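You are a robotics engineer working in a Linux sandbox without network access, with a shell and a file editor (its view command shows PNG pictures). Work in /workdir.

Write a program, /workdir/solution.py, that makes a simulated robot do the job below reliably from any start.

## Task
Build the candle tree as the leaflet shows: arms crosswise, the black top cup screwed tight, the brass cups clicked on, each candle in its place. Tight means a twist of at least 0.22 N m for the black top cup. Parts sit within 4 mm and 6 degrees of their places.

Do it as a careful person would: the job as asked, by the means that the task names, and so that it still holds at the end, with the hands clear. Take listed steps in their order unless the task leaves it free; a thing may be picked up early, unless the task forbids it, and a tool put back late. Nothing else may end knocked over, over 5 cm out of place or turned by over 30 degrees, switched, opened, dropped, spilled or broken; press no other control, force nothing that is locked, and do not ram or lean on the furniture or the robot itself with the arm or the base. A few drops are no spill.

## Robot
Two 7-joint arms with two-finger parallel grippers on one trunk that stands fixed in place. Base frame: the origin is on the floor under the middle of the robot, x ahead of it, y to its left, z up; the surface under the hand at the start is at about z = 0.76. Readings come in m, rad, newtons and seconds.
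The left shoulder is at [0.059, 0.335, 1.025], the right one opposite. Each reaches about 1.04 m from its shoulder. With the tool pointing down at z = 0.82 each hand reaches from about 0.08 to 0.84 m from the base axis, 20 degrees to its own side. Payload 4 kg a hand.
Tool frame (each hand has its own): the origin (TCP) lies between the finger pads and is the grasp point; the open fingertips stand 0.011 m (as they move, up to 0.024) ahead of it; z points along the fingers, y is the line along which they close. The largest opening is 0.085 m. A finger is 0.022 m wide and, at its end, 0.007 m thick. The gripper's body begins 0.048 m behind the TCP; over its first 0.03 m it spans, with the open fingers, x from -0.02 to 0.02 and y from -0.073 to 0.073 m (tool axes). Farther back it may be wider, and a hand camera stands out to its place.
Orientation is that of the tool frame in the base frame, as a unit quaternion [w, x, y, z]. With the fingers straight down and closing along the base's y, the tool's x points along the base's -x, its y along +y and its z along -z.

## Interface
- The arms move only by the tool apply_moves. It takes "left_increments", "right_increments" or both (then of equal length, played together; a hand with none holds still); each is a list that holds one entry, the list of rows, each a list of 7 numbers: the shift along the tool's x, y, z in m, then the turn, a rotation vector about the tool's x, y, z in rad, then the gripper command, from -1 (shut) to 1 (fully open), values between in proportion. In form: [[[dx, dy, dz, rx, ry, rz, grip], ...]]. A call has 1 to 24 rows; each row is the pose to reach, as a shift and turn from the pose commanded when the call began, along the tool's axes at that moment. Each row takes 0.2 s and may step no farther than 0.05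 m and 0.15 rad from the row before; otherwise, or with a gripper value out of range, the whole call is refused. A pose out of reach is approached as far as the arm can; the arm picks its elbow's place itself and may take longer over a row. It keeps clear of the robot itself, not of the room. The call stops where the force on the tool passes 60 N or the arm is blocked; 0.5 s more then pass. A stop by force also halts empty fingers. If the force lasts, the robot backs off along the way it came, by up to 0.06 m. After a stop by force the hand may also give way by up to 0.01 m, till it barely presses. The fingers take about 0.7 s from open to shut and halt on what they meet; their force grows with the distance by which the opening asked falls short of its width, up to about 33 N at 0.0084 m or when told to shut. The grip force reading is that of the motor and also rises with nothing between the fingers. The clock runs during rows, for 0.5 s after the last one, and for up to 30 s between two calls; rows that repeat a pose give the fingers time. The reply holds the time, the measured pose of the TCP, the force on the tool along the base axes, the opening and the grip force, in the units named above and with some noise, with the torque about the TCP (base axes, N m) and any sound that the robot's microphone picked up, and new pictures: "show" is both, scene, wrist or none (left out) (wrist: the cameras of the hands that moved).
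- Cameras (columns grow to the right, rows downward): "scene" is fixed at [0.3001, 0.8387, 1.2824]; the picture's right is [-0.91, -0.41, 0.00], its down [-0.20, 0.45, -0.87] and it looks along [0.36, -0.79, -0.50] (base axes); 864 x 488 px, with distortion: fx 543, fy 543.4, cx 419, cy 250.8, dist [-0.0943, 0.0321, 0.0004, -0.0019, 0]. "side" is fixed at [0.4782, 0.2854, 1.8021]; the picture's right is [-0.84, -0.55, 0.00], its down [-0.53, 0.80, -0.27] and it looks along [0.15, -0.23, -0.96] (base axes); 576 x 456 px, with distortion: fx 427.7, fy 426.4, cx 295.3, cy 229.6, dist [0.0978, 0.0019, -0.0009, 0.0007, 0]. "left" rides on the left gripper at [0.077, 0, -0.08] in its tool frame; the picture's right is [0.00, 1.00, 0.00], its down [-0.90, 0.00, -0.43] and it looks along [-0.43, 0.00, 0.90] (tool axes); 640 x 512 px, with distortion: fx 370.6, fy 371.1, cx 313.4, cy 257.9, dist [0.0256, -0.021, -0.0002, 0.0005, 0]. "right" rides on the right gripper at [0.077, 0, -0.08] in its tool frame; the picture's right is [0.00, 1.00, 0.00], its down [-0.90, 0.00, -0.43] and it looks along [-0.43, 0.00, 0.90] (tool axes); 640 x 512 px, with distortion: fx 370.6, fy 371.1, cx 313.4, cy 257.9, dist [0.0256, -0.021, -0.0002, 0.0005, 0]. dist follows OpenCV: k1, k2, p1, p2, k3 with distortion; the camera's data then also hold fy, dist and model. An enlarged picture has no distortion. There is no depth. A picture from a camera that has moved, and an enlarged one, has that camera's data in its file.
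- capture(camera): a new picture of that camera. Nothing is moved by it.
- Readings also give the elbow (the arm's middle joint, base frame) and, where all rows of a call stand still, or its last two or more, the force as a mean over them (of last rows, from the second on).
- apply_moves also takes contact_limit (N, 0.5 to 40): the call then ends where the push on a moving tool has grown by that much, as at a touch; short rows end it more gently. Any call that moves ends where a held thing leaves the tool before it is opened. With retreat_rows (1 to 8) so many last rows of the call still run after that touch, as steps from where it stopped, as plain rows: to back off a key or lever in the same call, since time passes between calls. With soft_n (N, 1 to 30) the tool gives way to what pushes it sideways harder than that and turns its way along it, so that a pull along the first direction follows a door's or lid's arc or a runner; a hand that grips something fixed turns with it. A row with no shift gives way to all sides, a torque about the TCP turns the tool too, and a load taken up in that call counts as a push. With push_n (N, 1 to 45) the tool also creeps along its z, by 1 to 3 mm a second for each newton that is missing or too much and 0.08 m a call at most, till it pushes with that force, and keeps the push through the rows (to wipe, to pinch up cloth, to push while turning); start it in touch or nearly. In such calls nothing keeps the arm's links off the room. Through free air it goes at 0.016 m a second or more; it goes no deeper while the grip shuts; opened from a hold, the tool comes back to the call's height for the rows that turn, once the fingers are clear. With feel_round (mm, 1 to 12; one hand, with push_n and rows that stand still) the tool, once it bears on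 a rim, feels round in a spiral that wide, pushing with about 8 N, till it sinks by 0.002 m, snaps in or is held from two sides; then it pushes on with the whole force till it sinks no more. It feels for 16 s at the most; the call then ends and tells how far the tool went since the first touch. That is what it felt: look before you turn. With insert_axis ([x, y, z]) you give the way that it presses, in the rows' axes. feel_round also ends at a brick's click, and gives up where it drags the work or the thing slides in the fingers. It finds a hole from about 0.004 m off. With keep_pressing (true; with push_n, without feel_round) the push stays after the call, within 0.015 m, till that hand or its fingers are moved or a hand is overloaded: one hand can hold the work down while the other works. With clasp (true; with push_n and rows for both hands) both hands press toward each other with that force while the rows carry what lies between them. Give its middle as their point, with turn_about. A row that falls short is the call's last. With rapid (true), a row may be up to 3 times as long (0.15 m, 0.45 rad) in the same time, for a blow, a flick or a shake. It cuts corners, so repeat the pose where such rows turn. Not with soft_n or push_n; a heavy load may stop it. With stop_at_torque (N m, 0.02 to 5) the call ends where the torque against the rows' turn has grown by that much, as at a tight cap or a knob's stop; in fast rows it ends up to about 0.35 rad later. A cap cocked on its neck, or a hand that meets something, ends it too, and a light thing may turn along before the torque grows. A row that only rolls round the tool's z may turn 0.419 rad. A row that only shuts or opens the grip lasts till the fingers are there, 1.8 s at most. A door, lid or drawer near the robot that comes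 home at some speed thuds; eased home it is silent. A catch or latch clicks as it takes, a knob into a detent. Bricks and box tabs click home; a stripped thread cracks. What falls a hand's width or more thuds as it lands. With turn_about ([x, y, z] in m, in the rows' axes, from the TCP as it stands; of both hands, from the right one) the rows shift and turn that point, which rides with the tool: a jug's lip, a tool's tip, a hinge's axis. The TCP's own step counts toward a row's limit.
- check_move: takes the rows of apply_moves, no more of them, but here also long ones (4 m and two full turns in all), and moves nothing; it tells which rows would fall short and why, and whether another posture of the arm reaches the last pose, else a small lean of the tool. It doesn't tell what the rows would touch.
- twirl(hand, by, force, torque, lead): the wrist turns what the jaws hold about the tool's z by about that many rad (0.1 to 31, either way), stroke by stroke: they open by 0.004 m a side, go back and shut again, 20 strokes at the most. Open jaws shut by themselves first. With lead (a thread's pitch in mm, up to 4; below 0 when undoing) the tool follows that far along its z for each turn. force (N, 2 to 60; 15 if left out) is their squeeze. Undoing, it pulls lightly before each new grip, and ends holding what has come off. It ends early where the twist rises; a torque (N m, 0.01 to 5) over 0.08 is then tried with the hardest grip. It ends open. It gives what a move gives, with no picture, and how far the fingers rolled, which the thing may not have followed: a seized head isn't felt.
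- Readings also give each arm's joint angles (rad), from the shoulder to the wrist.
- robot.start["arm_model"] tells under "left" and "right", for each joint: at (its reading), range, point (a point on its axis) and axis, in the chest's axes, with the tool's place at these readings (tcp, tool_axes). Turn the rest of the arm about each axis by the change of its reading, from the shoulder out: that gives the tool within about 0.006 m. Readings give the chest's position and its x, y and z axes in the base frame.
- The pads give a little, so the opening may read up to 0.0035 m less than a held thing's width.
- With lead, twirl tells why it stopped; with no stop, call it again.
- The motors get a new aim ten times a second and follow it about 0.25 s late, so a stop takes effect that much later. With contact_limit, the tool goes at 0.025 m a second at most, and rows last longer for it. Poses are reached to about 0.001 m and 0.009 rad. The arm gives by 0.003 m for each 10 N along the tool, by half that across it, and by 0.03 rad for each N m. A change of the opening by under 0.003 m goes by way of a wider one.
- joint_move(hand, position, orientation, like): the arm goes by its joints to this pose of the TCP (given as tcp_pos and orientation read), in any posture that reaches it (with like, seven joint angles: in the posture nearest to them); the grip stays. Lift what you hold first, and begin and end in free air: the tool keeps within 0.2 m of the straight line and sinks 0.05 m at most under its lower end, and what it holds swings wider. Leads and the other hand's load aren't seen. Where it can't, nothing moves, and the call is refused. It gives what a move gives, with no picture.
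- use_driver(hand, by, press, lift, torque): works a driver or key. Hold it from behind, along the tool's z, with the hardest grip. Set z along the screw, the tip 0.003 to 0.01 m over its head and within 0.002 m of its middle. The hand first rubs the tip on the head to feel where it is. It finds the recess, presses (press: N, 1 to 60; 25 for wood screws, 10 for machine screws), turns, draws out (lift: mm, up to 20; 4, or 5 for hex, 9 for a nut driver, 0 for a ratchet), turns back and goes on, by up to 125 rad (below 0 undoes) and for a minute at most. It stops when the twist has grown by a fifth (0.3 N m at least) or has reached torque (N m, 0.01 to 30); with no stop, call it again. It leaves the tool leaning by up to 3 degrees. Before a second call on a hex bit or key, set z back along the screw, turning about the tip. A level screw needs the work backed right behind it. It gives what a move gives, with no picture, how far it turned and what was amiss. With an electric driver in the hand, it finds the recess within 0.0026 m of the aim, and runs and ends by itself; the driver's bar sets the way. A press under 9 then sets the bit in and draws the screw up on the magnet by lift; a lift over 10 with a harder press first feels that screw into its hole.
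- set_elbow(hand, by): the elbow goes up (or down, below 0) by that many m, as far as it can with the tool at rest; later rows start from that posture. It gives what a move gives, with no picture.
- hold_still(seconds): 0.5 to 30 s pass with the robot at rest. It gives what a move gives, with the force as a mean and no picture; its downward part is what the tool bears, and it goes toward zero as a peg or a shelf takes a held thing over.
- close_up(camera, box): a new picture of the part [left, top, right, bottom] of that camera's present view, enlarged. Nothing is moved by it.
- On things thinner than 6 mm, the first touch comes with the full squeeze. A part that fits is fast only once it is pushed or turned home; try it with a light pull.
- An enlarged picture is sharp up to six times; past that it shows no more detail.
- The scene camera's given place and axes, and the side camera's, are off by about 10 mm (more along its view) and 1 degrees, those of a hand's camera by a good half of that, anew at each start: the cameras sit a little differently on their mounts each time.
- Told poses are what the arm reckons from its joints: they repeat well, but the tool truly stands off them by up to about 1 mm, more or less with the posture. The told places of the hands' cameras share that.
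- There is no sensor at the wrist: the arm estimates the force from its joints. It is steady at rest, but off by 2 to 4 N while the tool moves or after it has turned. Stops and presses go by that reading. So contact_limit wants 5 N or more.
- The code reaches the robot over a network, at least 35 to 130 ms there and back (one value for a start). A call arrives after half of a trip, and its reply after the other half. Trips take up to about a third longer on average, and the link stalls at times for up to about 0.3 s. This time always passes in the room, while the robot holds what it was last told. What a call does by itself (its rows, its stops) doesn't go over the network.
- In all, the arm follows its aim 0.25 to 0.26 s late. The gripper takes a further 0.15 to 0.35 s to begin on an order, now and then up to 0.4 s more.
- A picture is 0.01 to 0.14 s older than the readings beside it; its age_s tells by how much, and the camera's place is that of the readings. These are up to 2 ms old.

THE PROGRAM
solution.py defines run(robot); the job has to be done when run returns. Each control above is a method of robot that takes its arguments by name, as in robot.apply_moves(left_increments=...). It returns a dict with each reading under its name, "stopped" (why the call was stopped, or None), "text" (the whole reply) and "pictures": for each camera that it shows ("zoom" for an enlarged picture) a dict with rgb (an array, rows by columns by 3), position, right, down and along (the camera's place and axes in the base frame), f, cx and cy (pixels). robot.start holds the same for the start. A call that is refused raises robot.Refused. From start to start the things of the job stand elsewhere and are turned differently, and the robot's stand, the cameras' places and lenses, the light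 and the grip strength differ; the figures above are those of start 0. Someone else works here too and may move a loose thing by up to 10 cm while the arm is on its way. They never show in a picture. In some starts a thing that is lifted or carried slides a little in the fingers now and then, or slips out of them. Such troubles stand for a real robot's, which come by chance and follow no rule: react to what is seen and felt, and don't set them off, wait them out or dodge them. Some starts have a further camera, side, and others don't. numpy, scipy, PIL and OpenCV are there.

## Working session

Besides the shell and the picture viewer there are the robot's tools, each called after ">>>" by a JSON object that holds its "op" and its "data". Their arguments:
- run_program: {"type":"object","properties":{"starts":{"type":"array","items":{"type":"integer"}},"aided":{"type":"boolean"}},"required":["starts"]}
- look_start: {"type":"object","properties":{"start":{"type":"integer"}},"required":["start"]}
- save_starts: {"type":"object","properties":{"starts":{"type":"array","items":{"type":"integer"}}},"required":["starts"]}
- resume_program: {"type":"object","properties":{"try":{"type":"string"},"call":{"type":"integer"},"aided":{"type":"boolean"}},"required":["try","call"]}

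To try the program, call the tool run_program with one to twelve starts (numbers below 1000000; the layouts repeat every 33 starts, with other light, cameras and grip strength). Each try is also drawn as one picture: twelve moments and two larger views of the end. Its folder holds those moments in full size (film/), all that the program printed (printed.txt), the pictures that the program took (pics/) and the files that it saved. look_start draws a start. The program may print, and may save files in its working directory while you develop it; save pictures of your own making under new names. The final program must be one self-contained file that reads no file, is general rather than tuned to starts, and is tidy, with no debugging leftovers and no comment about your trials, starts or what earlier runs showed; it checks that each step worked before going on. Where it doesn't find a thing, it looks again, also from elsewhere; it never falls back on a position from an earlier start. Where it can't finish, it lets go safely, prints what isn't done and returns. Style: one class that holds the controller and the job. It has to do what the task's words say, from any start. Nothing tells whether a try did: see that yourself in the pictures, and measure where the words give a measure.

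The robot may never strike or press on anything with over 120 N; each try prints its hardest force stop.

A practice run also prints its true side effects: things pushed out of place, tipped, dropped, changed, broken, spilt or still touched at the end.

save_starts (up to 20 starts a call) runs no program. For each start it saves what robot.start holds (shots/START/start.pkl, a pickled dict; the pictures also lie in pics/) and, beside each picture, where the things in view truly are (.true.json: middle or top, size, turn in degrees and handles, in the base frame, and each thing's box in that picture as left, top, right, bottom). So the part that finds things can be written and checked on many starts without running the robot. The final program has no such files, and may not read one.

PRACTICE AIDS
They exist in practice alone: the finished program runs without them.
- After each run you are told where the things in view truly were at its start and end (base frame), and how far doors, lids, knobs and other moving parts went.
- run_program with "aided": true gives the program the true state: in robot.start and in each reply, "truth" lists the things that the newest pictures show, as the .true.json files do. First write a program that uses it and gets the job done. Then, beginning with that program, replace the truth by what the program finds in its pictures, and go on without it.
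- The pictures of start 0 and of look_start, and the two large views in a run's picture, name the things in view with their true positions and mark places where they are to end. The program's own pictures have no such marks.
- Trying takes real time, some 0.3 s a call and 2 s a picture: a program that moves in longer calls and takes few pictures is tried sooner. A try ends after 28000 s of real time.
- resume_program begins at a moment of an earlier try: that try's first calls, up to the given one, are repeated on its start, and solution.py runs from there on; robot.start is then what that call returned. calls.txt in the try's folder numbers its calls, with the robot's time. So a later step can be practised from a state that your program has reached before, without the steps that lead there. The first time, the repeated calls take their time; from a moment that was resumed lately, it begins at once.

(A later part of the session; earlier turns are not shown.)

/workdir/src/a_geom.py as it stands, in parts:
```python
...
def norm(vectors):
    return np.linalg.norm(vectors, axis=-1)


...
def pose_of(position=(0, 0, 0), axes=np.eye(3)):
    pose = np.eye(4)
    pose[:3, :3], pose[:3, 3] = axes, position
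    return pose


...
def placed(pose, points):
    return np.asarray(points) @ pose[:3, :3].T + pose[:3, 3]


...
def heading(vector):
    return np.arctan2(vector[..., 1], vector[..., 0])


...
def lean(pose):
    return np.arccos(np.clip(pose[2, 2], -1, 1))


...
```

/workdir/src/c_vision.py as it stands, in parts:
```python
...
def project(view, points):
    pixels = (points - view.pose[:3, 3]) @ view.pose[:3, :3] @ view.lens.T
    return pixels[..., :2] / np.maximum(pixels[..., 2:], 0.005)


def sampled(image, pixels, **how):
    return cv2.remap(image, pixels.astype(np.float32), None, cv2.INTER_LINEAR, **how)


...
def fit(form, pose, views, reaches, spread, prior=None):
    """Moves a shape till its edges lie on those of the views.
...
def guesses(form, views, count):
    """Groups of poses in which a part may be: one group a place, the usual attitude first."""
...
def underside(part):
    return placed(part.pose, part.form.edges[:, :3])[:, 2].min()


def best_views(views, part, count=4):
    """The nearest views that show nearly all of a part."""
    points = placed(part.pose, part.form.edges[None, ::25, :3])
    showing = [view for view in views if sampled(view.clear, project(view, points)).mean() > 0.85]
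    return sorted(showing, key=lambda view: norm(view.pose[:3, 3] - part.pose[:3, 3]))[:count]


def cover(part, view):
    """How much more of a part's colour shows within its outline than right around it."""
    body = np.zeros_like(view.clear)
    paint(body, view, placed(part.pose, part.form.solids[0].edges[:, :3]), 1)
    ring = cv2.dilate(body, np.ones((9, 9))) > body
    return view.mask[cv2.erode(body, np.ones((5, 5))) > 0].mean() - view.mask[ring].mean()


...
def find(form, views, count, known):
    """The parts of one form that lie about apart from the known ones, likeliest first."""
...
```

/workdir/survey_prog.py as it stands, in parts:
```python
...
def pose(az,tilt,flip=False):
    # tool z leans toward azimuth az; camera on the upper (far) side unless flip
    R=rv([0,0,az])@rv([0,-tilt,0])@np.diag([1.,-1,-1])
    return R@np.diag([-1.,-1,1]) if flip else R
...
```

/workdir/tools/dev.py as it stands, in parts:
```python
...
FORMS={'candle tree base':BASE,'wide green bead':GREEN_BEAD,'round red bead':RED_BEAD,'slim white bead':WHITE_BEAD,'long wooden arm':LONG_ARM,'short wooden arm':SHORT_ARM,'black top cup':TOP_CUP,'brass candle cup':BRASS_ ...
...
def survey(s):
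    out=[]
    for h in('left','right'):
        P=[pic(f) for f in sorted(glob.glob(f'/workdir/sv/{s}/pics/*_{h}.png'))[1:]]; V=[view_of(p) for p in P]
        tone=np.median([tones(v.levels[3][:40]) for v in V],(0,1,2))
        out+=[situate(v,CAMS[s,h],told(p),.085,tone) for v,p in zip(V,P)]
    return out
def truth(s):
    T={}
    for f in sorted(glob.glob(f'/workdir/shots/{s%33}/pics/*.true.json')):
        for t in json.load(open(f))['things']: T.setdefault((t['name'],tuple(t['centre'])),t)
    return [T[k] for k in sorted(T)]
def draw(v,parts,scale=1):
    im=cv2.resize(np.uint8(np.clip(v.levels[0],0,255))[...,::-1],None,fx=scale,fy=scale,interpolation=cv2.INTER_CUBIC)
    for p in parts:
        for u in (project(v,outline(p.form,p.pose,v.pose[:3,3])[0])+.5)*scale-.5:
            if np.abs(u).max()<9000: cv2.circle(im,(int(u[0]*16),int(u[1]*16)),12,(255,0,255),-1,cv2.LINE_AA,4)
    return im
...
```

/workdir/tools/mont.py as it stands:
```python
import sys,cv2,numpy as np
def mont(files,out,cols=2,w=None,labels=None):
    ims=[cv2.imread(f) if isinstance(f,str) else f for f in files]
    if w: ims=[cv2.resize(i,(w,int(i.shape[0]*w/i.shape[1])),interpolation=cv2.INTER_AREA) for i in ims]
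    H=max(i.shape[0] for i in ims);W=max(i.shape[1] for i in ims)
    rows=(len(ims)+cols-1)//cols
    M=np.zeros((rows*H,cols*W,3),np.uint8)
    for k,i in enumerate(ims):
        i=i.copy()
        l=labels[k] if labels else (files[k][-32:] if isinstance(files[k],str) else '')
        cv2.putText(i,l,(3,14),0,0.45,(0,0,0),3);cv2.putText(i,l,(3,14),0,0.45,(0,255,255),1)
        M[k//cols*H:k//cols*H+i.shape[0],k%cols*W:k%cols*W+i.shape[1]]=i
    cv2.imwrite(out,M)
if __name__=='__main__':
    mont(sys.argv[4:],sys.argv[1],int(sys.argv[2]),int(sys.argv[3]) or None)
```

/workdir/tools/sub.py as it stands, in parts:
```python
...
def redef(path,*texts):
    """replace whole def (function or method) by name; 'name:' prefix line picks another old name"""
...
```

```bash
cd /workdir && cat tools/dev.py tools/tfind.py tools/sub.py && cat survey_prog.py && cat lib0.py
```

```text
import os
os.environ['OMP_NUM_THREADS']=os.environ['OPENBLAS_NUM_THREADS']='1'
import sys,json,glob,pickle,time; sys.path[:0]=['/workdir/src','/workdir/tools']
import importlib
globals().update({k:v for k,v in vars(importlib.import_module(sorted(f[:-3] for f in os.listdir('/workdir/src') if f.endswith('.py'))[-1])).items() if not k.startswith('__')})
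from mont import mont
cv2.setNumThreads(1)
np.set_printoptions(precision=3,suppress=True,linewidth=200)
FORMS={'candle tree base':BASE,'wide green bead':GREEN_BEAD,'round red bead':RED_BEAD,'slim white bead':WHITE_BEAD,'long wooden arm':LONG_ARM,'short wooden arm':SHORT_ARM,'black top cup':TOP_CUP,'brass candle cup':BRASS_CUP,'green taper candle':GREEN_CANDLE,'white taper candle':WHITE_CANDLE,'red taper candle':RED_CANDLE}
def pic(f):
    j=json.load(open(f[:-3]+'json')); j['rgb']=cv2.imread(f)[...,::-1].copy(); return j
def told(j): return pose_of(j['position'],Rotation.from_matrix(np.array([j['right'],j['down'],j['along']]).T).as_matrix())@inverse(MOUNT)
CAMS=pickle.load(open('/workdir/cams.pkl','rb'))
def survey(s):
    out=[]
    for h in('left','right'):
        P=[pic(f) for f in sorted(glob.glob(f'/workdir/sv/{s}/pics/*_{h}.png'))[1:]]; V=[view_of(p) for p in P]
        tone=np.median([tones(v.levels[3][:40]) for v in V],(0,1,2))
        out+=[situate(v,CAMS[s,h],told(p),.085,tone) for v,p in zip(V,P)]
    return out
def truth(s):
    T={}
    for f in sorted(glob.glob(f'/workdir/shots/{s%33}/pics/*.true.json')):
        for t in json.load(open(f))['things']: T.setdefault((t['name'],tuple(t['centre'])),t)
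    return [T[k] for k in sorted(T)]
def draw(v,parts,scale=1):
    im=cv2.resize(np.uint8(np.clip(v.levels[0],0,255))[...,::-1],None,fx=scale,fy=scale,interpolation=cv2.INTER_CUBIC)
    for p in parts:
        for u in (project(v,outline(p.form,p.pose,v.pose[:3,3])[0])+.5)*scale-.5:
            if np.abs(u).max()<9000: cv2.circle(im,(int(u[0]*16),int(u[1]*16)),12,(255,0,255),-1,cv2.LINE_AA,4)
    return im
def crop(V,p,size=200):
    c=placed(p.pose,p.form.middle); v=(best_views(V,p) or V)[0]; sc=size/(p.form.reach*2.6*900)
    return cv2.getRectSubPix(draw(v,[p],sc),(size,size),tuple(map(float,project(v,c)*sc)))
from dev import *
from multiprocessing import Pool
def one(s):
    V=survey(s); T=truth(s); t0=time.time(); out=[]; K=[]
    for n,f in FORMS.items():
        tt=[t for t in T if t['name']==n]; F=find(f,V,len(tt),K); K+=F[:len(tt)]; used=set()
        for t in tt:
            e=[norm(placed(p.pose,f.middle)-t['centre']) for p in F]; c=[i for i in range(len(F)) if e[i]<.012]
            if not c: out.append((s,f.name,'MISS',0,0,0,t['tilt'],None,crop(V,Record(form=f,pose=pose_of(t['centre']-f.middle))))); continue
            used|=set(c); p=F[c[0]]; tl=np.degrees(lean(p.pose)); de=min(abs(tl-t['tilt']),abs(180-tl-t['tilt']) if f.reversible else 999)
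            out.append((s,f.name,'ok' if e[c[0]]<.005 and de<10 else 'BAD',p.rank,e[c[0]]*1e3,de,t['tilt'],p.pose,crop(V,p)))
        out+=[(s,f.name,'false',p.rank,0,0,0,p.pose,crop(V,p) if p.rank>.15 else None) for i,p in enumerate(F) if i not in used]
    return out,time.time()-t0
if __name__=='__main__':
    S=[int(a) for a in sys.argv[1:]] or range(33)
    R=Pool(2).map(one,S); print('time',np.mean([r[1] for r in R])); R=[x for r in R for x in r[0]]; pickle.dump(R,open('found.pkl','wb')); show=[]
    for f in FORMS.values():
        ok=[r for r in R if r[1]==f.name and r[2]=='ok']; fa=sorted([r for r in R if r[1]==f.name and r[2]=='false'],key=lambda r:-r[3])
        print('%-14s'%f.name,len(ok),'q',np.percentile([r[3] for r in ok],[0,10,50]),'err',np.percentile([r[4] for r in ok],[50,100]).round(1),'tilt',np.percentile([r[5] for r in ok],[50,100]).round(1),'false',len(fa),np.array([r[3] for r in fa[:4]]))
        show+=[r for r in R if r[1]==f.name and r[2] in('MISS','BAD')]+[r for r in fa[:2] if r[3]>.22]
    print(sum(r[2] in('MISS','BAD') for r in R),'wrong')
    if show: mont([r[-1] for r in show[:54]],'v/a.png',9,None,['%d %s %s %.2f %.0f %.0f/%d'%(r[0],r[1][:1]+r[1].split()[-1][:2],*r[2:7]) for r in show])
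import re
def sub(path,*pairs):
    s=open(path).read()
    for a,b in zip(pairs[::2],pairs[1::2]):
        assert s.count(a)==1,(s.count(a),a); s=s.replace(a,b)
    open(path,'w').write(s)
def redef(path,*texts):
    """replace whole def (function or method) by name; 'name:' prefix line picks another old name"""
    s=open(path).read()
    for t in texts:
        t=t.strip('\n'); old=None
        if re.match(r'\w+:\n',t+'\n'): old,t=(t+'\n').split(':\n',1); t=t.rstrip('\n')
        name=old or re.search(r'def (\w+)',t)[1]
        m=re.search(r'^( *)def %s\(.*\n(?:(?:\1 .*)?\n)*'%name,s,re.M); assert m,name
        tail=m[0][len(m[0].rstrip('\n')):]
        s=s[:m.start()]+(t+tail if t else '')+s[m.end():]
    open(path,'w').write(s)
import numpy as np, cv2, pickle, time, os
from scipy.spatial.transform import Rotation as Rot
np.set_printoptions(precision=4,suppress=True,linewidth=160)
def q2R(q): return Rot.from_quat([q[1],q[2],q[3],q[0]]).as_matrix()
def R2q(R):
    q=Rot.from_matrix(R).as_quat(); return [float(x) for x in (q[3],q[0],q[1],q[2])]
def rv(v): return Rot.from_rotvec(np.array(v,float)).as_matrix()
def unit(v): v=np.array(v,float); return v/np.linalg.norm(v)
DOWN=np.diag([-1.,1,-1])
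def pose(az,tilt,flip=False):
    # tool z leans toward azimuth az; camera on the upper (far) side unless flip
    R=rv([0,0,az])@rv([0,-tilt,0])@np.diag([1.,-1,-1])
    return R@np.diag([-1.,-1,1]) if flip else R
LOG=open('log.txt','w')
def log(*a): print(*a,file=LOG); LOG.flush()
class B:
    def __init__(s,robot):
        s.r=robot; s.last=robot.start; s.p={};s.R={}
        s.g={h:1. for h in('left','right')}
        if 'left_tcp_pos' not in s.last: s.last=robot.hold_still(seconds=0.5)
        s.sync()
    def sync(s):
        for h in('left','right'):
            s.p[h]=np.array(s.last[h+'_tcp_pos']); s.R[h]=q2R(s.last[h+'_orientation'])
    def note(s,h,tag=''):
        r=s.last
        extra=[l for l in r['text'].split('\n') if not l.startswith(('t:','left_','right_','chest')) and 'allow a turn' not in l]
        log(tag,h[0],'t',r['t'],'p',r[h+'_tcp_pos'],'F',r[h+'_contact_force'],'T',r[h+'_torque'],'w',r[h+'_width'],r[h+'_grasp_force'],(r['stopped'] or '')[:110],[e for e in extra if not r['stopped'] or r['stopped'] not in e] or '')
    def jm(s,h,p,R,like=None):
        like=like or ([0.3,0.5,0,1.3,0,1.2,0] if h=='left' else [0.3,0.5,0,1.3,0,1.2,0])
        s.last=s.r.joint_move(hand=h,position=[float(x) for x in p],orientation=R2q(R),like=like); s.sync(); s.note(h,'jm')
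    def move(s,h,p=None,R=None,g=None,step=0.045,astep=0.14,hold=0,tag='mv',**kw):
        p=s.p[h] if p is None else np.array(p,float); R=s.R[h] if R is None else R
        if g is not None: s.g[h]=g
        p0,R0=s.p[h].copy(),s.R[h].copy()
        w=Rot.from_matrix(R0.T@R).as_rotvec()
        n=int(max(1,np.ceil(np.linalg.norm(p-p0)/step),np.ceil(np.linalg.norm(w)/astep)))
        if not kw and n>1: hold=max(hold,1)
        P=[(p0+(p-p0)*k/n,R0@rv(w*k/n)) for k in range(1,n+1)]+[(p,R)]*hold
        while P:
            c,P=P[:24],P[24:]
            rows=[[*(s.R[h].T@(a-s.p[h])),*Rot.from_matrix(s.R[h].T@b).as_rotvec(),s.g[h]] for a,b in c]
            rows=[[float(x) for x in r] for r in rows]
            s.last=s.r.apply_moves(**{h+'_increments':[rows]},**kw)
            s.p[h],s.R[h]=c[-1]
            if s.last['stopped'] or 'push_n' in kw or 'soft_n' in kw or 'out of reach' in s.last['text']: s.sync(); break
        s.note(h,tag+' e=%.1f/%.3f'%(1e3*np.linalg.norm(s.last[h+'_tcp_pos']-p),np.linalg.norm(Rot.from_matrix(R.T@q2R(s.last[h+'_orientation'])).as_rotvec())))
        return s.last
    def grip(s,h,w): return s.move(h,g=w/0.0425-1,hold=2,tag='grip')
    def cam_pose(s,target,dist,R):
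        c=np.array(target)-dist*(R@np.array([-.433,0,.901]))
        return c-R@np.array([.077,0,-.08])
    def zoom(b,h,P,size):
        R=b.R[h]; c=b.p[h]+R@[.077,0,-.08]
        pic=dict(position=c,right=R@[0,1,0],down=R@[-.901,0,-.433],along=R@[-.433,0,.901],f=370,cx=320,cy=256)
        uv,z=proj(pic,P); w=max(54,pic['f']*size/z/2)
        return b.r.close_up(camera=h,box=[int(uv[0]-w),int(uv[1]-w*.8),int(uv[0]+w),int(uv[1]+w*.8)])
def proj(pic,P):
    d=np.array(P)-pic['position']; z=d@pic['along']
    return np.array([pic['cx']+pic['f']*(d@pic['right'])/z,pic['cy']+pic.get('fy',pic['f'])*(d@pic['down'])/z]).T,z
def fixzoom(robot,cam,P,size):
    pic=robot.start['pictures'][cam] if cam in robot.start.get('pictures',{}) else robot.capture(camera=cam)['pictures'][cam]
    uv,z=proj(pic,P); w=pic['f']*size/z/2; a=pic['rgb'].shape[0]/pic['rgb'].shape[1]
    return robot.close_up(camera=cam,box=[int(max(0,uv[0]-w)),int(max(0,uv[1]-w*a)),int(uv[0]+w),int(uv[1]+w*a)])
def truth(robot,n,cam='side'):
    T=robot.capture(camera=cam)['truth']
    T=sorted([t for t in T if n in t['name']],key=lambda t:t['centre'])
    for t in T: log('   truth',{k:v for k,v in t.items() if k not in('size','box')})
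    return T
UP=np.array([0,0,1.])

post=np.array([0.556,0.11,0.902])
def bring(b,h,name,near,Rp,R,contact,zc,wopen,tip,goal):
    robot=b.r; foot=np.array(near)
    def find(c):
        T=[t for t in robot.capture(camera=h)['truth'] if name in t['name']]
        t=min(T,key=lambda t:np.linalg.norm(t['centre']-c)); return np.array(t['centre'])-UP*zc
    p=foot+contact-Rp@tip
    b.move(h,p*[1,1,0]+UP*0.98,Rp,g=wopen/.0425-1)
    while 1:
        foot=find(foot); p=foot+contact-Rp@tip
        b.move(h,p+UP*.1); b.move(h,p); b.grip(h,0)
        if b.last[h+'_width']>0.01: break
        log('missed'); b.move(h,p+UP*.15); b.grip(h,wopen)
    off=b.R[h].T@(foot-b.p[h])
    b.move(h,p*[1,1,0]+UP*1.0); q=goal+UP*0.02-R@off
    b.move(h,q*[1,1,0]+UP*1.0,R); b.move(h,q,R)
    off=b.R[h].T@(find(goal)-b.p[h])
    b.move(h,goal+UP*0.004-R@off,R)
    log('----')
    return off
def both(b,goal,show='none'):
    W={h:Rot.from_matrix(b.R[h].T@goal[h][1]).as_rotvec() for h in goal}
    D={h:b.R[h].T@(goal[h][0]-b.p[h]) for h in goal}
    n=int(max(max(np.ceil(np.linalg.norm(D[h])/.048),np.ceil(np.linalg.norm(W[h])/.14)) for h in goal))
    kw={h+'_increments':[[[float(x) for x in (*(D[h]*k/n),*(W[h]*k/n),1)] for k in list(range(1,n+1))+[n,n]]] for h in goal}
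    b.last=b.r.apply_moves(show=show,**kw)
    for h in goal: b.p[h],b.R[h]=goal[h]; b.note(h,'both')
def run(robot):
    t0=time.time(); log(t0)
    b=B(robot)
    b.last=robot.apply_moves(**{h+'_increments':[[[0,0,0,0,0,s*np.pi*k/8,1] for k in range(1,9)]] for h,s in (('left',-1),('right',1))})
    for h in b.R: b.R[h]=b.R[h]@rv([0,0,np.pi]); b.note(h)
    R=pose(0,0.448)
    for k,(x,y) in enumerate(((.45,.12),(.45,.32),(.45,.52),(.7,.52),(.7,.32),(.7,.12))):
        both(b,{'left':(b.cam_pose([x,y,.76],.42,R),R),'right':(b.cam_pose([x,y-.6,.76],.42,R),R)},'wrist')
        if k==5:
            for h in b.R:
                for box in ([30,325,230,485],[410,325,610,485]): robot.close_up(camera=h,box=box)
    log(time.time()-t0)
import numpy as np, cv2, pickle, time, os
from scipy.spatial.transform import Rotation as Rot
np.set_printoptions(precision=4,suppress=True,linewidth=160)
def q2R(q): return Rot.from_quat([q[1],q[2],q[3],q[0]]).as_matrix()
def R2q(R):
    q=Rot.from_matrix(R).as_quat(); return [float(x) for x in (q[3],q[0],q[1],q[2])]
def rv(v): return Rot.from_rotvec(np.array(v,float)).as_matrix()
def unit(v): v=np.array(v,float); return v/np.linalg.norm(v)
DOWN=np.diag([-1.,1,-1])
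def pose(az,tilt,flip=False):
    # tool z leans toward azimuth az; camera on the upper (far) side unless flip
    R=rv([0,0,az])@rv([0,-tilt,0])@np.diag([1.,-1,-1])
    return R@np.diag([-1.,-1,1]) if flip else R
LOG=open('log.txt','w')
def log(*a): print(*a,file=LOG); LOG.flush()
class B:
    def __init__(s,robot):
        s.r=robot; s.last=robot.start; s.p={};s.R={}
        s.g={h:1. for h in('left','right')}
        if 'left_tcp_pos' not in s.last: s.last=robot.hold_still(seconds=0.5)
        s.sync()
    def sync(s):
        for h in('left','right'):
            s.p[h]=np.array(s.last[h+'_tcp_pos']); s.R[h]=q2R(s.last[h+'_orientation'])
    def note(s,h,tag=''):
        r=s.last
        extra=[l for l in r['text'].split('\n') if not l.startswith(('t:','left_','right_','chest')) and 'allow a turn' not in l]
        log(tag,h[0],'t',r['t'],'p',r[h+'_tcp_pos'],'F',r[h+'_contact_force'],'T',r[h+'_torque'],'w',r[h+'_width'],r[h+'_grasp_force'],(r['stopped'] or '')[:110],[e for e in extra if not r['stopped'] or r['stopped'] not in e] or '')
    def jm(s,h,p,R,like=None):
        like=like or ([0.3,0.5,0,1.3,0,1.2,0] if h=='left' else [0.3,0.5,0,1.3,0,1.2,0])
        s.last=s.r.joint_move(hand=h,position=[float(x) for x in p],orientation=R2q(R),like=like); s.sync(); s.note(h,'jm')
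    def move(s,h,p=None,R=None,g=None,step=0.045,astep=0.14,hold=0,tag='mv',**kw):
        p=s.p[h] if p is None else np.array(p,float); R=s.R[h] if R is None else R
        if g is not None: s.g[h]=g
        p0,R0=s.p[h].copy(),s.R[h].copy()
        w=Rot.from_matrix(R0.T@R).as_rotvec()
        n=int(max(1,np.ceil(np.linalg.norm(p-p0)/step),np.ceil(np.linalg.norm(w)/astep)))
        if not kw and n>1: hold=max(hold,1)
        P=[(p0+(p-p0)*k/n,R0@rv(w*k/n)) for k in range(1,n+1)]+[(p,R)]*hold
        while P:
            c,P=P[:24],P[24:]
            rows=[[*(s.R[h].T@(a-s.p[h])),*Rot.from_matrix(s.R[h].T@b).as_rotvec(),s.g[h]] for a,b in c]
            rows=[[float(x) for x in r] for r in rows]
            s.last=s.r.apply_moves(**{h+'_increments':[rows]},**kw)
            s.p[h],s.R[h]=c[-1]
            if s.last['stopped'] or 'push_n' in kw or 'soft_n' in kw or 'out of reach' in s.last['text']: s.sync(); break
        s.note(h,tag+' e=%.1f/%.3f'%(1e3*np.linalg.norm(s.last[h+'_tcp_pos']-p),np.linalg.norm(Rot.from_matrix(R.T@q2R(s.last[h+'_orientation'])).as_rotvec())))
        return s.last
    def grip(s,h,w): return s.move(h,g=w/0.0425-1,hold=2,tag='grip')
    def cam_pose(s,target,dist,R):
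        c=np.array(target)-dist*(R@np.array([-.433,0,.901]))
        return c-R@np.array([.077,0,-.08])
    def zoom(b,h,P,size):
        R=b.R[h]; c=b.p[h]+R@[.077,0,-.08]
        pic=dict(position=c,right=R@[0,1,0],down=R@[-.901,0,-.433],along=R@[-.433,0,.901],f=370,cx=320,cy=256)
        uv,z=proj(pic,P); w=max(54,pic['f']*size/z/2)
        return b.r.close_up(camera=h,box=[int(uv[0]-w),int(uv[1]-w*.8),int(uv[0]+w),int(uv[1]+w*.8)])
def proj(pic,P):
    d=np.array(P)-pic['position']; z=d@pic['along']
    return np.array([pic['cx']+pic['f']*(d@pic['right'])/z,pic['cy']+pic.get('fy',pic['f'])*(d@pic['down'])/z]).T,z
def fixzoom(robot,cam,P,size):
    pic=robot.start['pictures'][cam] if cam in robot.start.get('pictures',{}) else robot.capture(camera=cam)['pictures'][cam]
    uv,z=proj(pic,P); w=pic['f']*size/z/2; a=pic['rgb'].shape[0]/pic['rgb'].shape[1]
    return robot.close_up(camera=cam,box=[int(max(0,uv[0]-w)),int(max(0,uv[1]-w*a)),int(uv[0]+w),int(uv[1]+w*a)])
def truth(robot,n,cam='side'):
    T=robot.capture(camera=cam)['truth']
    T=sorted([t for t in T if n in t['name']],key=lambda t:t['centre'])
    for t in T: log('   truth',{k:v for k,v in t.items() if k not in('size','box')})
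    return T
UP=np.array([0,0,1.])

post=np.array([0.556,0.11,0.902])
def bring(b,h,name,near,Rp,R,contact,zc,wopen,tip,goal):
    robot=b.r; foot=np.array(near)
    def find(c):
        T=[t for t in robot.capture(camera=h)['truth'] if name in t['name']]
        t=min(T,key=lambda t:np.linalg.norm(t['centre']-c)); return np.array(t['centre'])-UP*zc
    p=foot+contact-Rp@tip
    b.move(h,p*[1,1,0]+UP*0.98,Rp,g=wopen/.0425-1)
    while 1:
        foot=find(foot); p=foot+contact-Rp@tip
        b.move(h,p+UP*.1); b.move(h,p); b.grip(h,0)
        if b.last[h+'_width']>0.01: break
        log('missed'); b.move(h,p+UP*.15); b.grip(h,wopen)
    off=b.R[h].T@(foot-b.p[h])
    b.move(h,p*[1,1,0]+UP*1.0); q=goal+UP*0.02-R@off
    b.move(h,q*[1,1,0]+UP*1.0,R); b.move(h,q,R)
    off=b.R[h].T@(find(goal)-b.p[h])
    b.move(h,goal+UP*0.004-R@off,R)
    log('----')
    return off
```

```bash
cd /workdir && cat tools/kin.py | head -60; cat tools/summ.py; cat tools/mont.py; cat tools/last.sh; ls runs | tail -30; ls start0/pics; python tools/summ.py 0
```

```text
import pickle,numpy as np,sys
sys.path.insert(0,'.')
from lib0 import *
np.set_printoptions(precision=4,suppress=True)
for s in (0,5):
  d=pickle.load(open(f'shots/{s}/start.pkl','rb'))
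  for h in('left','right'):
    m=d['arm_model'][h]
    R=np.eye(3);t=np.zeros(3)
    print(h)
    for a,p,q in zip(m['axis'],m['point'],m['at']):
        a=np.array(a);p=np.array(p)
        print('  ',R@a,R@p+t)
        Q=rv(-q*a/np.linalg.norm(a)); t=t+R@(p-Q@p); R=R@Q
    print(R@m['tcp']+t); print(R@np.array(m['tool_axes']).T)
import json,glob,sys,pickle
for s in sys.argv[1:]:
    things={}
    d=pickle.load(open(f'shots/{s}/start.pkl','rb'))
    for f in sorted(glob.glob(f'shots/{s}/pics/*.true.json')):
        for t in json.load(open(f))['things']:
            things.setdefault((t['name'],tuple(t['centre'])),t)
    print('== start',s,list(d['pictures']),d['left_tcp_pos'],d['right_tcp_pos'],d['chest position'], 'scene',d['pictures']['scene']['position'])
    for k,t in sorted(things.items()):
        print('  %-20s'%t['name'],t['centre'],t['size'],t['yaw'],t['tilt'],t['foot_top_z'],{a:b for a,b in t.items() if a not in('name','centre','size','yaw','tilt','foot_top_z','box')} or '')
import sys,cv2,numpy as np
def mont(files,out,cols=2,w=None,labels=None):
    ims=[cv2.imread(f) if isinstance(f,str) else f for f in files]
    if w: ims=[cv2.resize(i,(w,int(i.shape[0]*w/i.shape[1])),interpolation=cv2.INTER_AREA) for i in ims]
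    H=max(i.shape[0] for i in ims);W=max(i.shape[1] for i in ims)
    rows=(len(ims)+cols-1)//cols
    M=np.zeros((rows*H,cols*W,3),np.uint8)
    for k,i in enumerate(ims):
        i=i.copy()
        l=labels[k] if labels else (files[k][-32:] if isinstance(files[k],str) else '')
        cv2.putText(i,l,(3,14),0,0.45,(0,0,0),3);cv2.putText(i,l,(3,14),0,0.45,(0,255,255),1)
        M[k//cols*H:k//cols*H+i.shape[0],k%cols*W:k%cols*W+i.shape[1]]=i
    cv2.imwrite(out,M)
if __name__=='__main__':
    mont(sys.argv[4:],sys.argv[1],int(sys.argv[2]),int(sys.argv[3]) or None)
d=$(ls -d runs/* | tail -1); cut -c1-${1:-260} $d/log.txt
016_start6
016_start7
016_start8
016_start9
017_start11
017_start12
017_start13
017_start14
017_start15
017_start16
017_start17
017_start18
017_start19
017_start20
017_start21
018_start22
018_start23
018_start24
018_start25
018_start26
018_start27
018_start28
018_start29
018_start30
018_start31
018_start32
019_start15
019_start19
019_start28
019_start29
000_left.json
000_left.png
000_right.json
000_right.png
000_scene.json
000_scene.png
000_side.json
000_side.png
== start 0 ['scene', 'right', 'left', 'side'] [0.4293, 0.1651, 1.0556] [0.5113, -0.1852, 1.034] [0.0001, -0.0001, 1.0248] scene [0.3001 0.8387 1.2824]
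  black top cup        [0.528, -0.228, 0.776] [0.035, 0.035, 0.03] -99.0 101 [0.749, 0.804] 
  brass candle cup     [0.563, 0.043, 0.775] [0.042, 0.042, 0.03] -19.0 0 [0.76, 0.79] 
  brass candle cup     [0.572, -0.118, 0.784] [0.042, 0.042, 0.03] -132.0 0 [0.769, 0.799] 
  brass candle cup     [0.718, -0.311, 0.775] [0.042, 0.042, 0.03] 102.0 0 [0.76, 0.79] 
  brass candle cup     [0.72, -0.198, 0.784] [0.042, 0.042, 0.03] -90.0 0 [0.769, 0.799] 
  candle tree base     [0.708, 0.11, 0.831] [0.14, 0.14, 0.142] -33.0 0 [0.76, 0.902] 
  green taper candle   [0.67, 0.008, 0.77] [0.02, 0.02, 0.076] 0.0 90 [0.756, 0.784] 
  green taper candle   [0.726, -0.075, 0.807] [0.02, 0.02, 0.076] 49.0 0 [0.769, 0.845] 
  long wooden arm      [0.696, 0.472, 0.776] [0.224, 0.028, 0.018] 178.0 41 [0.76, 0.792] 
  red taper candle     [0.742, -0.116, 0.807] [0.02, 0.02, 0.076] -167.0 0 [0.769, 0.845] 
  round red bead       [0.692, 0.387, 0.787] [0.039, 0.037, 0.036] -6.0 0 [0.769, 0.805] 
  short wooden arm     [0.554, 0.161, 0.769] [0.148, 0.028, 0.018] 78.0 0 [0.76, 0.778] 
  slim white bead      [0.783, 0.394, 0.782] [0.026, 0.025, 0.026] -21.0 0 [0.769, 0.795] 
  white taper candle   [0.672, -0.196, 0.807] [0.02, 0.02, 0.076] 75.0 0 [0.769, 0.845] 
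  white taper candle   [0.801, 0.01, 0.77] [0.02, 0.02, 0.076] 0.0 90 [0.756, 0.784] 
  wide green bead      [0.61, 0.356, 0.784] [0.04, 0.038, 0.03] 110.0 0 [0.769, 0.799] 
```

View /workdir/start0/pics/000_side.png

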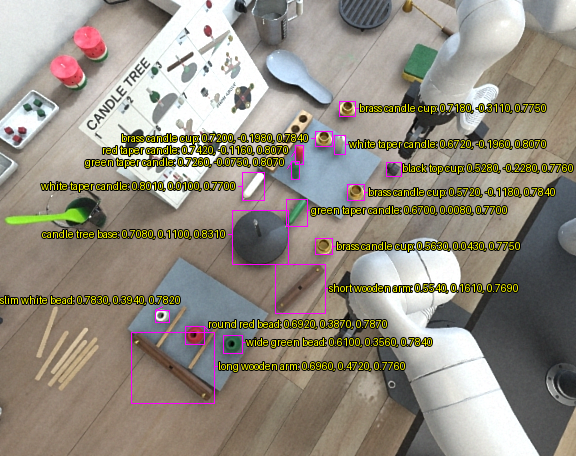

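View /workdir/start0/pics/000_scene.png

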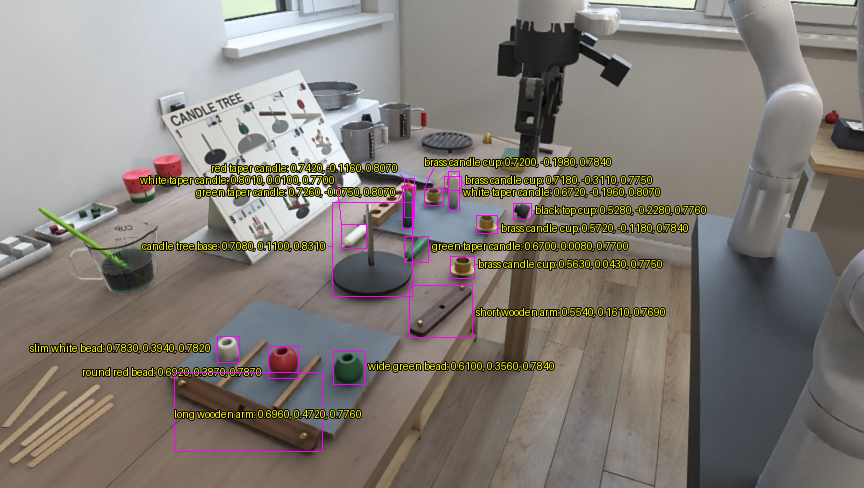

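```bash
cd /workdir && cat > tools/f2.py <<'E'
from dev import *
import c_vision as cvm
def dbg(s,name):
    V=survey(s); T=truth(s); K=[]
    for n,f in FORMS.items():
        tt=[t for t in T if t['name']==n]
        if name in n: break
        K+=find(f,V,len(tt),K)[:len(tt)]
    F=find(f,V,len(tt),K)
    print(s,n,[(t['centre'],t['yaw'],t['tilt']) for t in tt])
    for g in guesses(f,V,len(tt)+4):
        near=best_views(V,Record(form=f,pose=g[0]))
        r=fit(f,g[0],near,(8,5,4,3,2,2),(8,8,4,.3,.3,.3)) if near else None
        print('  guess',placed(g[0],f.middle),round(np.degrees(heading(g[0][:3,0]))),round(np.degrees(lean(g[0]))),len(near),r and (placed(r.pose,f.middle),round(r.quality,2),round(underside(r)-TABLE,3),[round(cover(r,v),2) for v in near]))
    for p in F: print('  found',placed(p.pose,f.middle),round(p.rank,2),round(p.quality,2))
    out=[]
    for t in tt:
        P=Record(form=f,pose=pose_of(t['centre']-f.middle))
        for v in (best_views(V,P) or V)[:2]:
            u=tuple(map(float,project(v,np.array(t['centre']))))
            out+=[cv2.getRectSubPix(draw(v,F),(240,240),u),cv2.getRectSubPix(np.dstack([v.mask*255]*3),(240,240),u)]
    return out
o=[]
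for a in sys.argv[2:]: o+=dbg(int(a),sys.argv[1])
mont(o,'v/a.png',8)
E
python tools/f2.py long 0 14 20 23
```

```text
0 long wooden arm [([0.696, 0.472, 0.776], 178.0, 41)]
  guess [0.696 0.468 0.778] 0 0 1 (array([0.697, 0.472, 0.779]), np.float64(0.43), np.float64(0.0), [np.float64(0.82)])
  guess [0.552 0.156 0.778] 80 0 3 (array([0.554, 0.159, 0.775]), np.float64(0.32), np.float64(0.005), [np.float64(0.58), np.float64(0.09), np.float64(0.58)])
  guess [0.556 0.176 0.778] 80 0 2 (array([0.557, 0.171, 0.772]), np.float64(0.34), np.float64(0.002), [np.float64(0.59), np.float64(0.6)])
  guess [0.548 0.136 0.778] 80 0 4 (array([0.548, 0.137, 0.775]), np.float64(0.32), np.float64(0.002), [np.float64(0.59), np.float64(0.08), np.float64(0.59), np.float64(0.5)])
  found [0.555 0.161 0.771] 0.27 0.47
14 long wooden arm [([0.647, 0.489, 0.786], 3.0, 0)]
  guess [0.648 0.492 0.778] 4 0 1 (array([0.647, 0.489, 0.785]), np.float64(0.62), np.float64(0.003), [np.float64(0.74)])
  guess [0.652 0.436 0.778] 4 0 3 (array([0.649, 0.434, 0.787]), np.float64(0.31), np.float64(0.018), [np.float64(0.43), np.float64(0.51), np.float64(0.5)])
  found [0.65  0.434 0.782] 0.21 0.46
20 long wooden arm [([0.633, 0.371, 0.786], 4.0, 0)]
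  guess [0.632 0.372 0.778] 4 0 1 (array([0.631, 0.372, 0.784]), np.float64(0.54), np.float64(0.001), [np.float64(0.81)])
  guess [0.596 0.244 0.778] 132 0 3 (array([0.594, 0.244, 0.778]), np.float64(0.27), np.float64(0.008), [np.float64(0.21), np.float64(0.54), np.float64(0.54)])
  guess [0.56  0.284 0.778] 132 0 4 (array([0.561, 0.284, 0.776]), np.float64(0.3), np.float64(0.006), [np.float64(0.52), np.float64(0.2), np.float64(0.51), np.float64(0.36)])
  found [0.584 0.259 0.773] 0.22 0.43
23 long wooden arm [([0.71, 0.421, 0.774], -44.0, 4)]
  guess [0.708 0.42  0.778] 136 0 1 (array([0.709, 0.421, 0.774]), np.float64(0.64), np.float64(0.001), [np.float64(0.92)])
  guess [0.676 0.28  0.778] 0 0 2 (array([0.676, 0.28 , 0.782]), np.float64(0.34), np.float64(0.012), [np.float64(0.51), np.float64(0.48)])
  guess [0.684 0.28  0.778] 0 0 2 (array([0.68 , 0.28 , 0.782]), np.float64(0.34), np.float64(0.012), [np.float64(0.51), np.float64(0.48)])
  guess [0.68  0.28  0.778] 0 0 2 (array([0.676, 0.28 , 0.782]), np.float64(0.34), np.float64(0.012), [np.float64(0.51), np.float64(0.48)])
  guess [0.692 0.28  0.778] 0 0 2 (array([0.69 , 0.281, 0.786]), np.float64(0.34), np.float64(0.016), [np.float64(0.5), np.float64(0.47)])
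  found [0.677 0.282 0.779] 0.26 0.52
```

```bash
cd /workdir && python - <<'E'
import sys; sys.path.insert(0,'tools')
from sub import *
redef('src/c_vision.py','''
def in_sight(view, part):
    """The share of a part that a view takes in."""
    return sampled(view.clear, project(view, placed(part.pose, part.form.edges[None, ::25, :3]))).mean()


def best_views(views, part, count=4):
    """The nearest views that show most of a part."""
    costs = [(norm(view.pose[:3, 3] - part.pose[:3, 3]) - 0.4 * share, index)
             for index, view in enumerate(views) if (share := in_sight(view, part)) > 0.6]
    return [views[index] for _, index in sorted(costs)[:count]]
'''.replace('def in_sight','best_views:\ndef in_sight',1))
E
python tools/f2.py "white taper" 1 14 32 5 25
```

```text
1 white taper candle [([0.667, -0.258, 0.807], -111.0, 0), ([0.764, -0.263, 0.807], -146.0, 0)]
  guess [ 0.664 -0.26   0.805] 0 0 4 (array([ 0.667, -0.257,  0.807]), np.float64(0.9), np.float64(0.009), [np.float64(0.99), np.float64(0.76), np.float64(0.98), np.float64(0.98)])
  guess [ 0.952 -0.224  0.805] 0 0 2 (array([ 0.951, -0.224,  0.803]), np.float64(0.15), np.float64(0.004), [np.float64(0.02), np.float64(0.11)])
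  guess [ 0.952 -0.3    0.805] 0 0 2 (array([ 0.949, -0.297,  0.803]), np.float64(0.22), np.float64(0.004), [np.float64(0.37), np.float64(0.17)])
  guess [0.568 0.74  0.805] 0 0 2 (array([0.567, 0.74 , 0.806]), np.float64(0.13), np.float64(0.007), [np.float64(0.22), np.float64(0.37)])
  guess [0.564 0.844 0.805] 0 0 0 None
  guess [ 0.952 -0.348  0.805] 0 0 2 (array([ 0.948, -0.349,  0.801]), np.float64(0.21), np.float64(0.002), [np.float64(0.4), np.float64(0.12)])
  guess [ 0.912 -0.312  0.776] 83 90 3 (array([ 0.913, -0.307,  0.772]), np.float64(0.44), np.float64(-0.005), [np.float64(0.61), np.float64(0.56), np.float64(0.6)])
  guess [0.58  0.756 0.776] 0 90 2 (array([0.587, 0.757, 0.775]), np.float64(0.39), np.float64(0.002), [np.float64(0.47), np.float64(0.49)])
  guess [0.952 0.064 0.776] 0 90 3 (array([0.962, 0.064, 0.769]), np.float64(0.27), np.float64(-0.003), [np.float64(0.52), np.float64(0.42), np.float64(0.29)])
  guess [ 0.972 -0.32   0.776] 83 90 3 (array([ 0.966, -0.314,  0.782]), np.float64(0.12), np.float64(0.006), [np.float64(0.2), np.float64(0.45), np.float64(0.27)])
  guess [0.552 0.784 0.776] 97 90 2 (array([0.552, 0.793, 0.768]), np.float64(0.29), np.float64(-0.005), [np.float64(0.56), np.float64(0.44)])
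  guess [ 0.944 -0.34   0.776] 0 90 3 (array([ 0.942, -0.34 ,  0.777]), np.float64(0.37), np.float64(-0.004), [np.float64(0.57), np.float64(0.58), np.float64(0.35)])
  found [ 0.667 -0.257  0.807] 0.88 0.9
  found [ 0.914 -0.307  0.77 ] 0.26 0.45
  found [0.583 0.757 0.776] 0.22 0.44
  found [0.549 0.789 0.781] 0.16 0.34
  found [0.958 0.064 0.777] 0.11 0.29
  found [ 0.949 -0.297  0.803] 0.06 0.22
  found [ 0.948 -0.349  0.801] 0.06 0.21
  found [0.567 0.74  0.806] 0.04 0.13
  found [ 0.974 -0.319  0.776] 0.03 0.12
  found [ 0.951 -0.224  0.803] 0.01 0.15
14 white taper candle [([0.745, -0.126, 0.811], -90.0, 0), ([0.824, 0.024, 0.77], 91.0, 90)]
  guess [ 0.932 -0.428  0.805] 0 0 2 (array([ 0.933, -0.425,  0.805]), np.float64(0.48), np.float64(0.007), [np.float64(0.32), np.float64(0.53)])
  guess [ 0.864 -0.136  0.805] 0 0 3 (array([ 0.864, -0.135,  0.805]), np.float64(0.12), np.float64(0.006), [np.float64(0.43), np.float64(0.09), np.float64(0.26)])
  guess [ 0.864 -0.076  0.805] 0 0 3 (array([ 0.863, -0.074,  0.806]), np.float64(0.12), np.float64(0.007), [np.float64(0.45), np.float64(0.09), np.float64(0.22)])
  guess [ 0.948 -0.196  0.805] 0 0 0 None
  guess [0.336 0.62  0.805] 0 0 1 (array([0.332, 0.621, 0.805]), np.float64(0.25), np.float64(0.006), [np.float64(0.67)])
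  guess [0.336 0.44  0.805] 0 0 2 (array([0.334, 0.445, 0.803]), np.float64(0.19), np.float64(0.004), [np.float64(0.0), np.float64(0.62)])
  guess [0.82  0.024 0.776] 0 90 4 (array([0.823, 0.025, 0.771]), np.float64(0.92), np.float64(0.001), [np.float64(0.92), np.float64(0.83), np.float64(0.82), np.float64(0.89)])
  guess [ 0.88  -0.16   0.776] 97 90 4 (array([ 0.877, -0.155,  0.774]), np.float64(0.48), np.float64(-0.004), [np.float64(0.6), np.float64(0.6), np.float64(0.62), np.float64(0.55)])
  guess [ 0.876 -0.068  0.776] 83 90 3 (array([ 0.876, -0.069,  0.774]), np.float64(0.45), np.float64(0.002), [np.float64(0.48), np.float64(0.45), np.float64(0.4)])
  guess [0.876 0.2   0.776] 69 90 4 (array([0.875, 0.198, 0.773]), np.float64(0.12), np.float64(-0.002), [np.float64(0.39), np.float64(0.35), np.float64(0.41), np.float64(0.34)])
  guess [ 0.876 -0.016  0.776] 83 90 4 (array([ 0.875, -0.015,  0.78 ]), np.float64(0.43), np.float64(0.006), [np.float64(0.48), np.float64(0.52), np.float64(0.45), np.float64(0.67)])
  guess [0.876 0.12  0.776] 97 90 3 (array([0.874, 0.118, 0.779]), np.float64(0.43), np.float64(0.009), [np.float64(0.43), np.float64(0.44), np.float64(0.43)])
  found [0.823 0.025 0.771] 0.8 0.93
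  found [ 0.877 -0.155  0.774] 0.29 0.48
  found [0.874 0.197 0.783] 0.24 0.44
  found [ 0.876 -0.016  0.777] 0.22 0.45
  found [ 0.933 -0.425  0.805] 0.21 0.48
  found [0.875 0.118 0.777] 0.19 0.43
  found [0.334 0.445 0.803] 0.06 0.19
  found [ 0.864 -0.135  0.805] 0.03 0.12
  found [ 0.863 -0.074  0.806] 0.03 0.12
32 white taper candle [([0.365, -0.225, 0.77], 90.0, 90), ([0.645, -0.168, 0.811], -90.0, 0)]
  guess [ 0.644 -0.172  0.805] 0 0 4 (array([ 0.645, -0.169,  0.811]), np.float64(0.66), np.float64(0.013), [np.float64(0.54), np.float64(0.82), np.float64(0.43), np.float64(0.74)])
  guess [ 0.792 -0.232  0.805] 0 0 3 (array([ 0.794, -0.233,  0.805]), np.float64(0.27), np.float64(0.006), [np.float64(0.55), np.float64(0.31), np.float64(0.53)])
  guess [ 0.796 -0.304  0.805] 0 0 3 (array([ 0.799, -0.302,  0.809]), np.float64(0.23), np.float64(0.01), [np.float64(0.23), np.float64(0.15), np.float64(0.61)])
  guess [0.668 0.836 0.805] 0 0 0 None
  guess [0.588 0.836 0.805] 0 0 0 None
  guess [ 0.944 -0.352  0.805] 0 0 3 (array([ 0.936, -0.352,  0.803]), np.float64(0.11), np.float64(0.004), [np.float64(0.38), np.float64(0.15), np.float64(0.3)])
  guess [ 0.368 -0.228  0.776] 0 90 3 (array([ 0.37 , -0.227,  0.774]), np.float64(0.64), np.float64(0.003), [np.float64(0.85), np.float64(0.73), np.float64(0.77)])
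  guess [ 0.804 -0.316  0.776] 97 90 3 (array([ 0.802, -0.311,  0.771]), np.float64(0.43), np.float64(-0.005), [np.float64(0.62), np.float64(0.6), np.float64(0.59)])
  guess [0.572 0.756 0.776] 0 90 2 (array([0.569, 0.755, 0.775]), np.float64(0.4), np.float64(0.003), [np.float64(0.45), np.float64(0.46)])
  guess [0.576 0.856 0.776] 0 90 2 (array([0.573, 0.858, 0.777]), np.float64(0.1), np.float64(0.005), [np.float64(0.22), np.float64(0.22)])
  guess [0.596 0.78  0.776] 83 90 2 (array([0.601, 0.787, 0.775]), np.float64(0.31), np.float64(0.004), [np.float64(0.44), np.float64(0.45)])
  guess [ 0.8   -0.22   0.776] 83 90 4 (array([ 0.802, -0.219,  0.773]), np.float64(0.24), np.float64(-0.001), [np.float64(0.44), np.float64(0.42), np.float64(0.47), np.float64(0.01)])
  found [ 0.365 -0.226  0.77 ] 0.66 0.87
  found [ 0.645 -0.169  0.811] 0.43 0.66
  found [ 0.802 -0.311  0.771] 0.26 0.43
  found [ 0.798 -0.22   0.774] 0.2 0.41
  found [0.569 0.755 0.775] 0.18 0.4
  found [0.601 0.786 0.775] 0.18 0.41
  found [ 0.799 -0.302  0.809] 0.05 0.23
  found [ 0.936 -0.352  0.803] 0.03 0.11
  found [0.573 0.865 0.776] 0.03 0.15
5 white taper candle [([0.727, -0.281, 0.807], -145.0, 0), ([0.793, -0.176, 0.798], -124.0, 0)]
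  guess [ 0.792 -0.18   0.805] 0 0 4 (array([ 0.793, -0.175,  0.799]), np.float64(0.83), np.float64(0.001), [np.float64(0.59), np.float64(0.78), np.float64(0.84), np.float64(0.75)])
  guess [ 0.96  -0.1    0.805] 0 0 3 (array([ 0.963, -0.098,  0.805]), np.float64(0.08), np.float64(0.006), [np.float64(0.16), np.float64(0.12), np.float64(0.24)])
  guess [ 0.724 -0.284  0.805] 0 0 3 (array([ 0.727, -0.28 ,  0.808]), np.float64(0.79), np.float64(0.009), [np.float64(0.9), np.float64(0.96), np.float64(0.62)])
  guess [ 0.96  -0.372  0.805] 0 0 1 (array([ 0.955, -0.382,  0.804]), np.float64(0.43), np.float64(0.005), [np.float64(0.44)])
  guess [ 0.964 -0.016  0.805] 0 0 0 None
  guess [ 0.928 -0.308  0.805] 0 0 3 (array([ 0.93 , -0.306,  0.803]), np.float64(0.15), np.float64(0.004), [np.float64(0.11), np.float64(0.11), np.float64(0.39)])
  guess [ 0.98  -0.088  0.776] 83 90 3 (array([ 0.982, -0.087,  0.773]), np.float64(0.58), np.float64(0.001), [np.float64(0.7), np.float64(0.71), np.float64(0.71)])
  guess [0.552 0.828 0.776] 83 90 2 (array([0.551, 0.822, 0.775]), np.float64(0.45), np.float64(0.005), [np.float64(0.48), np.float64(0.54)])
  guess [ 0.96  -0.372  0.776] 166 90 3 (array([ 0.967, -0.374,  0.776]), np.float64(0.35), np.float64(0.0), [np.float64(0.58), np.float64(0.6), np.float64(0.44)])
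  guess [ 0.976 -0.192  0.776] 111 90 4 (array([ 0.977, -0.192,  0.773]), np.float64(0.2), np.float64(0.002), [np.float64(0.41), np.float64(0.43), np.float64(0.42), np.float64(0.4)])
  guess [ 0.944 -0.34   0.776] 83 90 3 (array([ 0.945, -0.339,  0.77 ]), np.float64(0.46), np.float64(-0.004), [np.float64(0.61), np.float64(0.58), np.float64(0.58)])
  guess [ 0.964 -0.252  0.776] 55 90 3 (array([ 0.963, -0.251,  0.782]), np.float64(0.25), np.float64(0.003), [np.float64(0.48), np.float64(0.48), np.float64(0.43)])
  found [ 0.727 -0.28   0.808] 0.72 0.79
  found [ 0.793 -0.175  0.799] 0.64 0.83
  found [ 0.979 -0.087  0.78 ] 0.48 0.66
  found [ 0.945 -0.339  0.77 ] 0.27 0.46
  found [0.551 0.822 0.775] 0.23 0.45
  found [ 0.96  -0.255  0.784] 0.12 0.26
  found [ 0.967 -0.192  0.782] 0.06 0.26
  found [ 0.93  -0.306  0.803] 0.02 0.15
  found [ 0.963 -0.098  0.805] 0.01 0.08
25 white taper candle [([0.591, -0.237, 0.807], 52.0, 0), ([0.644, -0.308, 0.807], 147.0, 0)]
  guess [ 0.644 -0.308  0.805] 0 0 4 (array([ 0.643, -0.307,  0.807]), np.float64(0.88), np.float64(0.009), [np.float64(0.93), np.float64(0.97), np.float64(0.88), np.float64(0.88)])
  guess [ 0.948 -0.104  0.805] 0 0 3 (array([ 0.953, -0.102,  0.805]), np.float64(0.08), np.float64(0.006), [np.float64(0.21), np.float64(0.13), np.float64(0.21)])
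  guess [ 0.952 -0.06   0.805] 0 0 1 (array([ 0.95 , -0.06 ,  0.805]), np.float64(0.06), np.float64(0.005), [np.float64(0.16)])
  guess [ 0.588 -0.236  0.805] 0 0 4 (array([ 0.59 , -0.236,  0.807]), np.float64(0.89), np.float64(0.009), [np.float64(0.87), np.float64(0.82), np.float64(0.49), np.float64(0.94)])
  guess [ 0.952 -0.376  0.805] 0 0 2 (array([ 0.954, -0.375,  0.801]), np.float64(0.25), np.float64(0.002), [np.float64(0.46), np.float64(0.4)])
  guess [ 0.936 -0.164  0.805] 0 0 3 (array([ 0.937, -0.164,  0.804]), np.float64(0.08), np.float64(0.005), [np.float64(0.09), np.float64(-0.06), np.float64(0.2)])
  guess [ 0.968 -0.092  0.776] 83 90 3 (array([ 0.968, -0.09 ,  0.777]), np.float64(0.5), np.float64(0.006), [np.float64(0.65), np.float64(0.69), np.float64(0.6)])
  guess [ 0.972 -0.072  0.776] 83 90 3 (array([ 0.971, -0.074,  0.777]), np.float64(0.6), np.float64(0.006), [np.float64(0.63), np.float64(0.61), np.float64(0.63)])
  guess [0.552 0.828 0.776] 83 90 2 (array([0.55 , 0.82 , 0.774]), np.float64(0.44), np.float64(0.004), [np.float64(0.48), np.float64(0.46)])
  guess [ 0.948 -0.376  0.776] 166 90 3 (array([ 0.956, -0.379,  0.777]), np.float64(0.35), np.float64(-0.0), [np.float64(0.59), np.float64(0.59), np.float64(0.38)])
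  guess [ 0.964 -0.196  0.776] 111 90 4 (array([ 0.965, -0.198,  0.774]), np.float64(0.17), np.float64(-0.005), [np.float64(0.37), np.float64(0.39), np.float64(0.44), np.float64(0.45)])
  guess [ 0.932 -0.344  0.776] 83 90 3 (array([ 0.934, -0.343,  0.77 ]), np.float64(0.45), np.float64(-0.004), [np.float64(0.61), np.float64(0.6), np.float64(0.54)])
  found [ 0.643 -0.307  0.807] 0.79 0.88
  found [ 0.59  -0.236  0.807] 0.75 0.89
  found [ 0.967 -0.091  0.78 ] 0.41 0.59
  found [ 0.934 -0.343  0.77 ] 0.27 0.45
  found [0.55  0.82  0.774] 0.21 0.44
  found [ 0.954 -0.375  0.801] 0.11 0.25
  found [ 0.968 -0.199  0.778] 0.07 0.18
  found [ 0.953 -0.102  0.805] 0.02 0.08
  found [ 0.937 -0.164  0.804] 0.01 0.08
```

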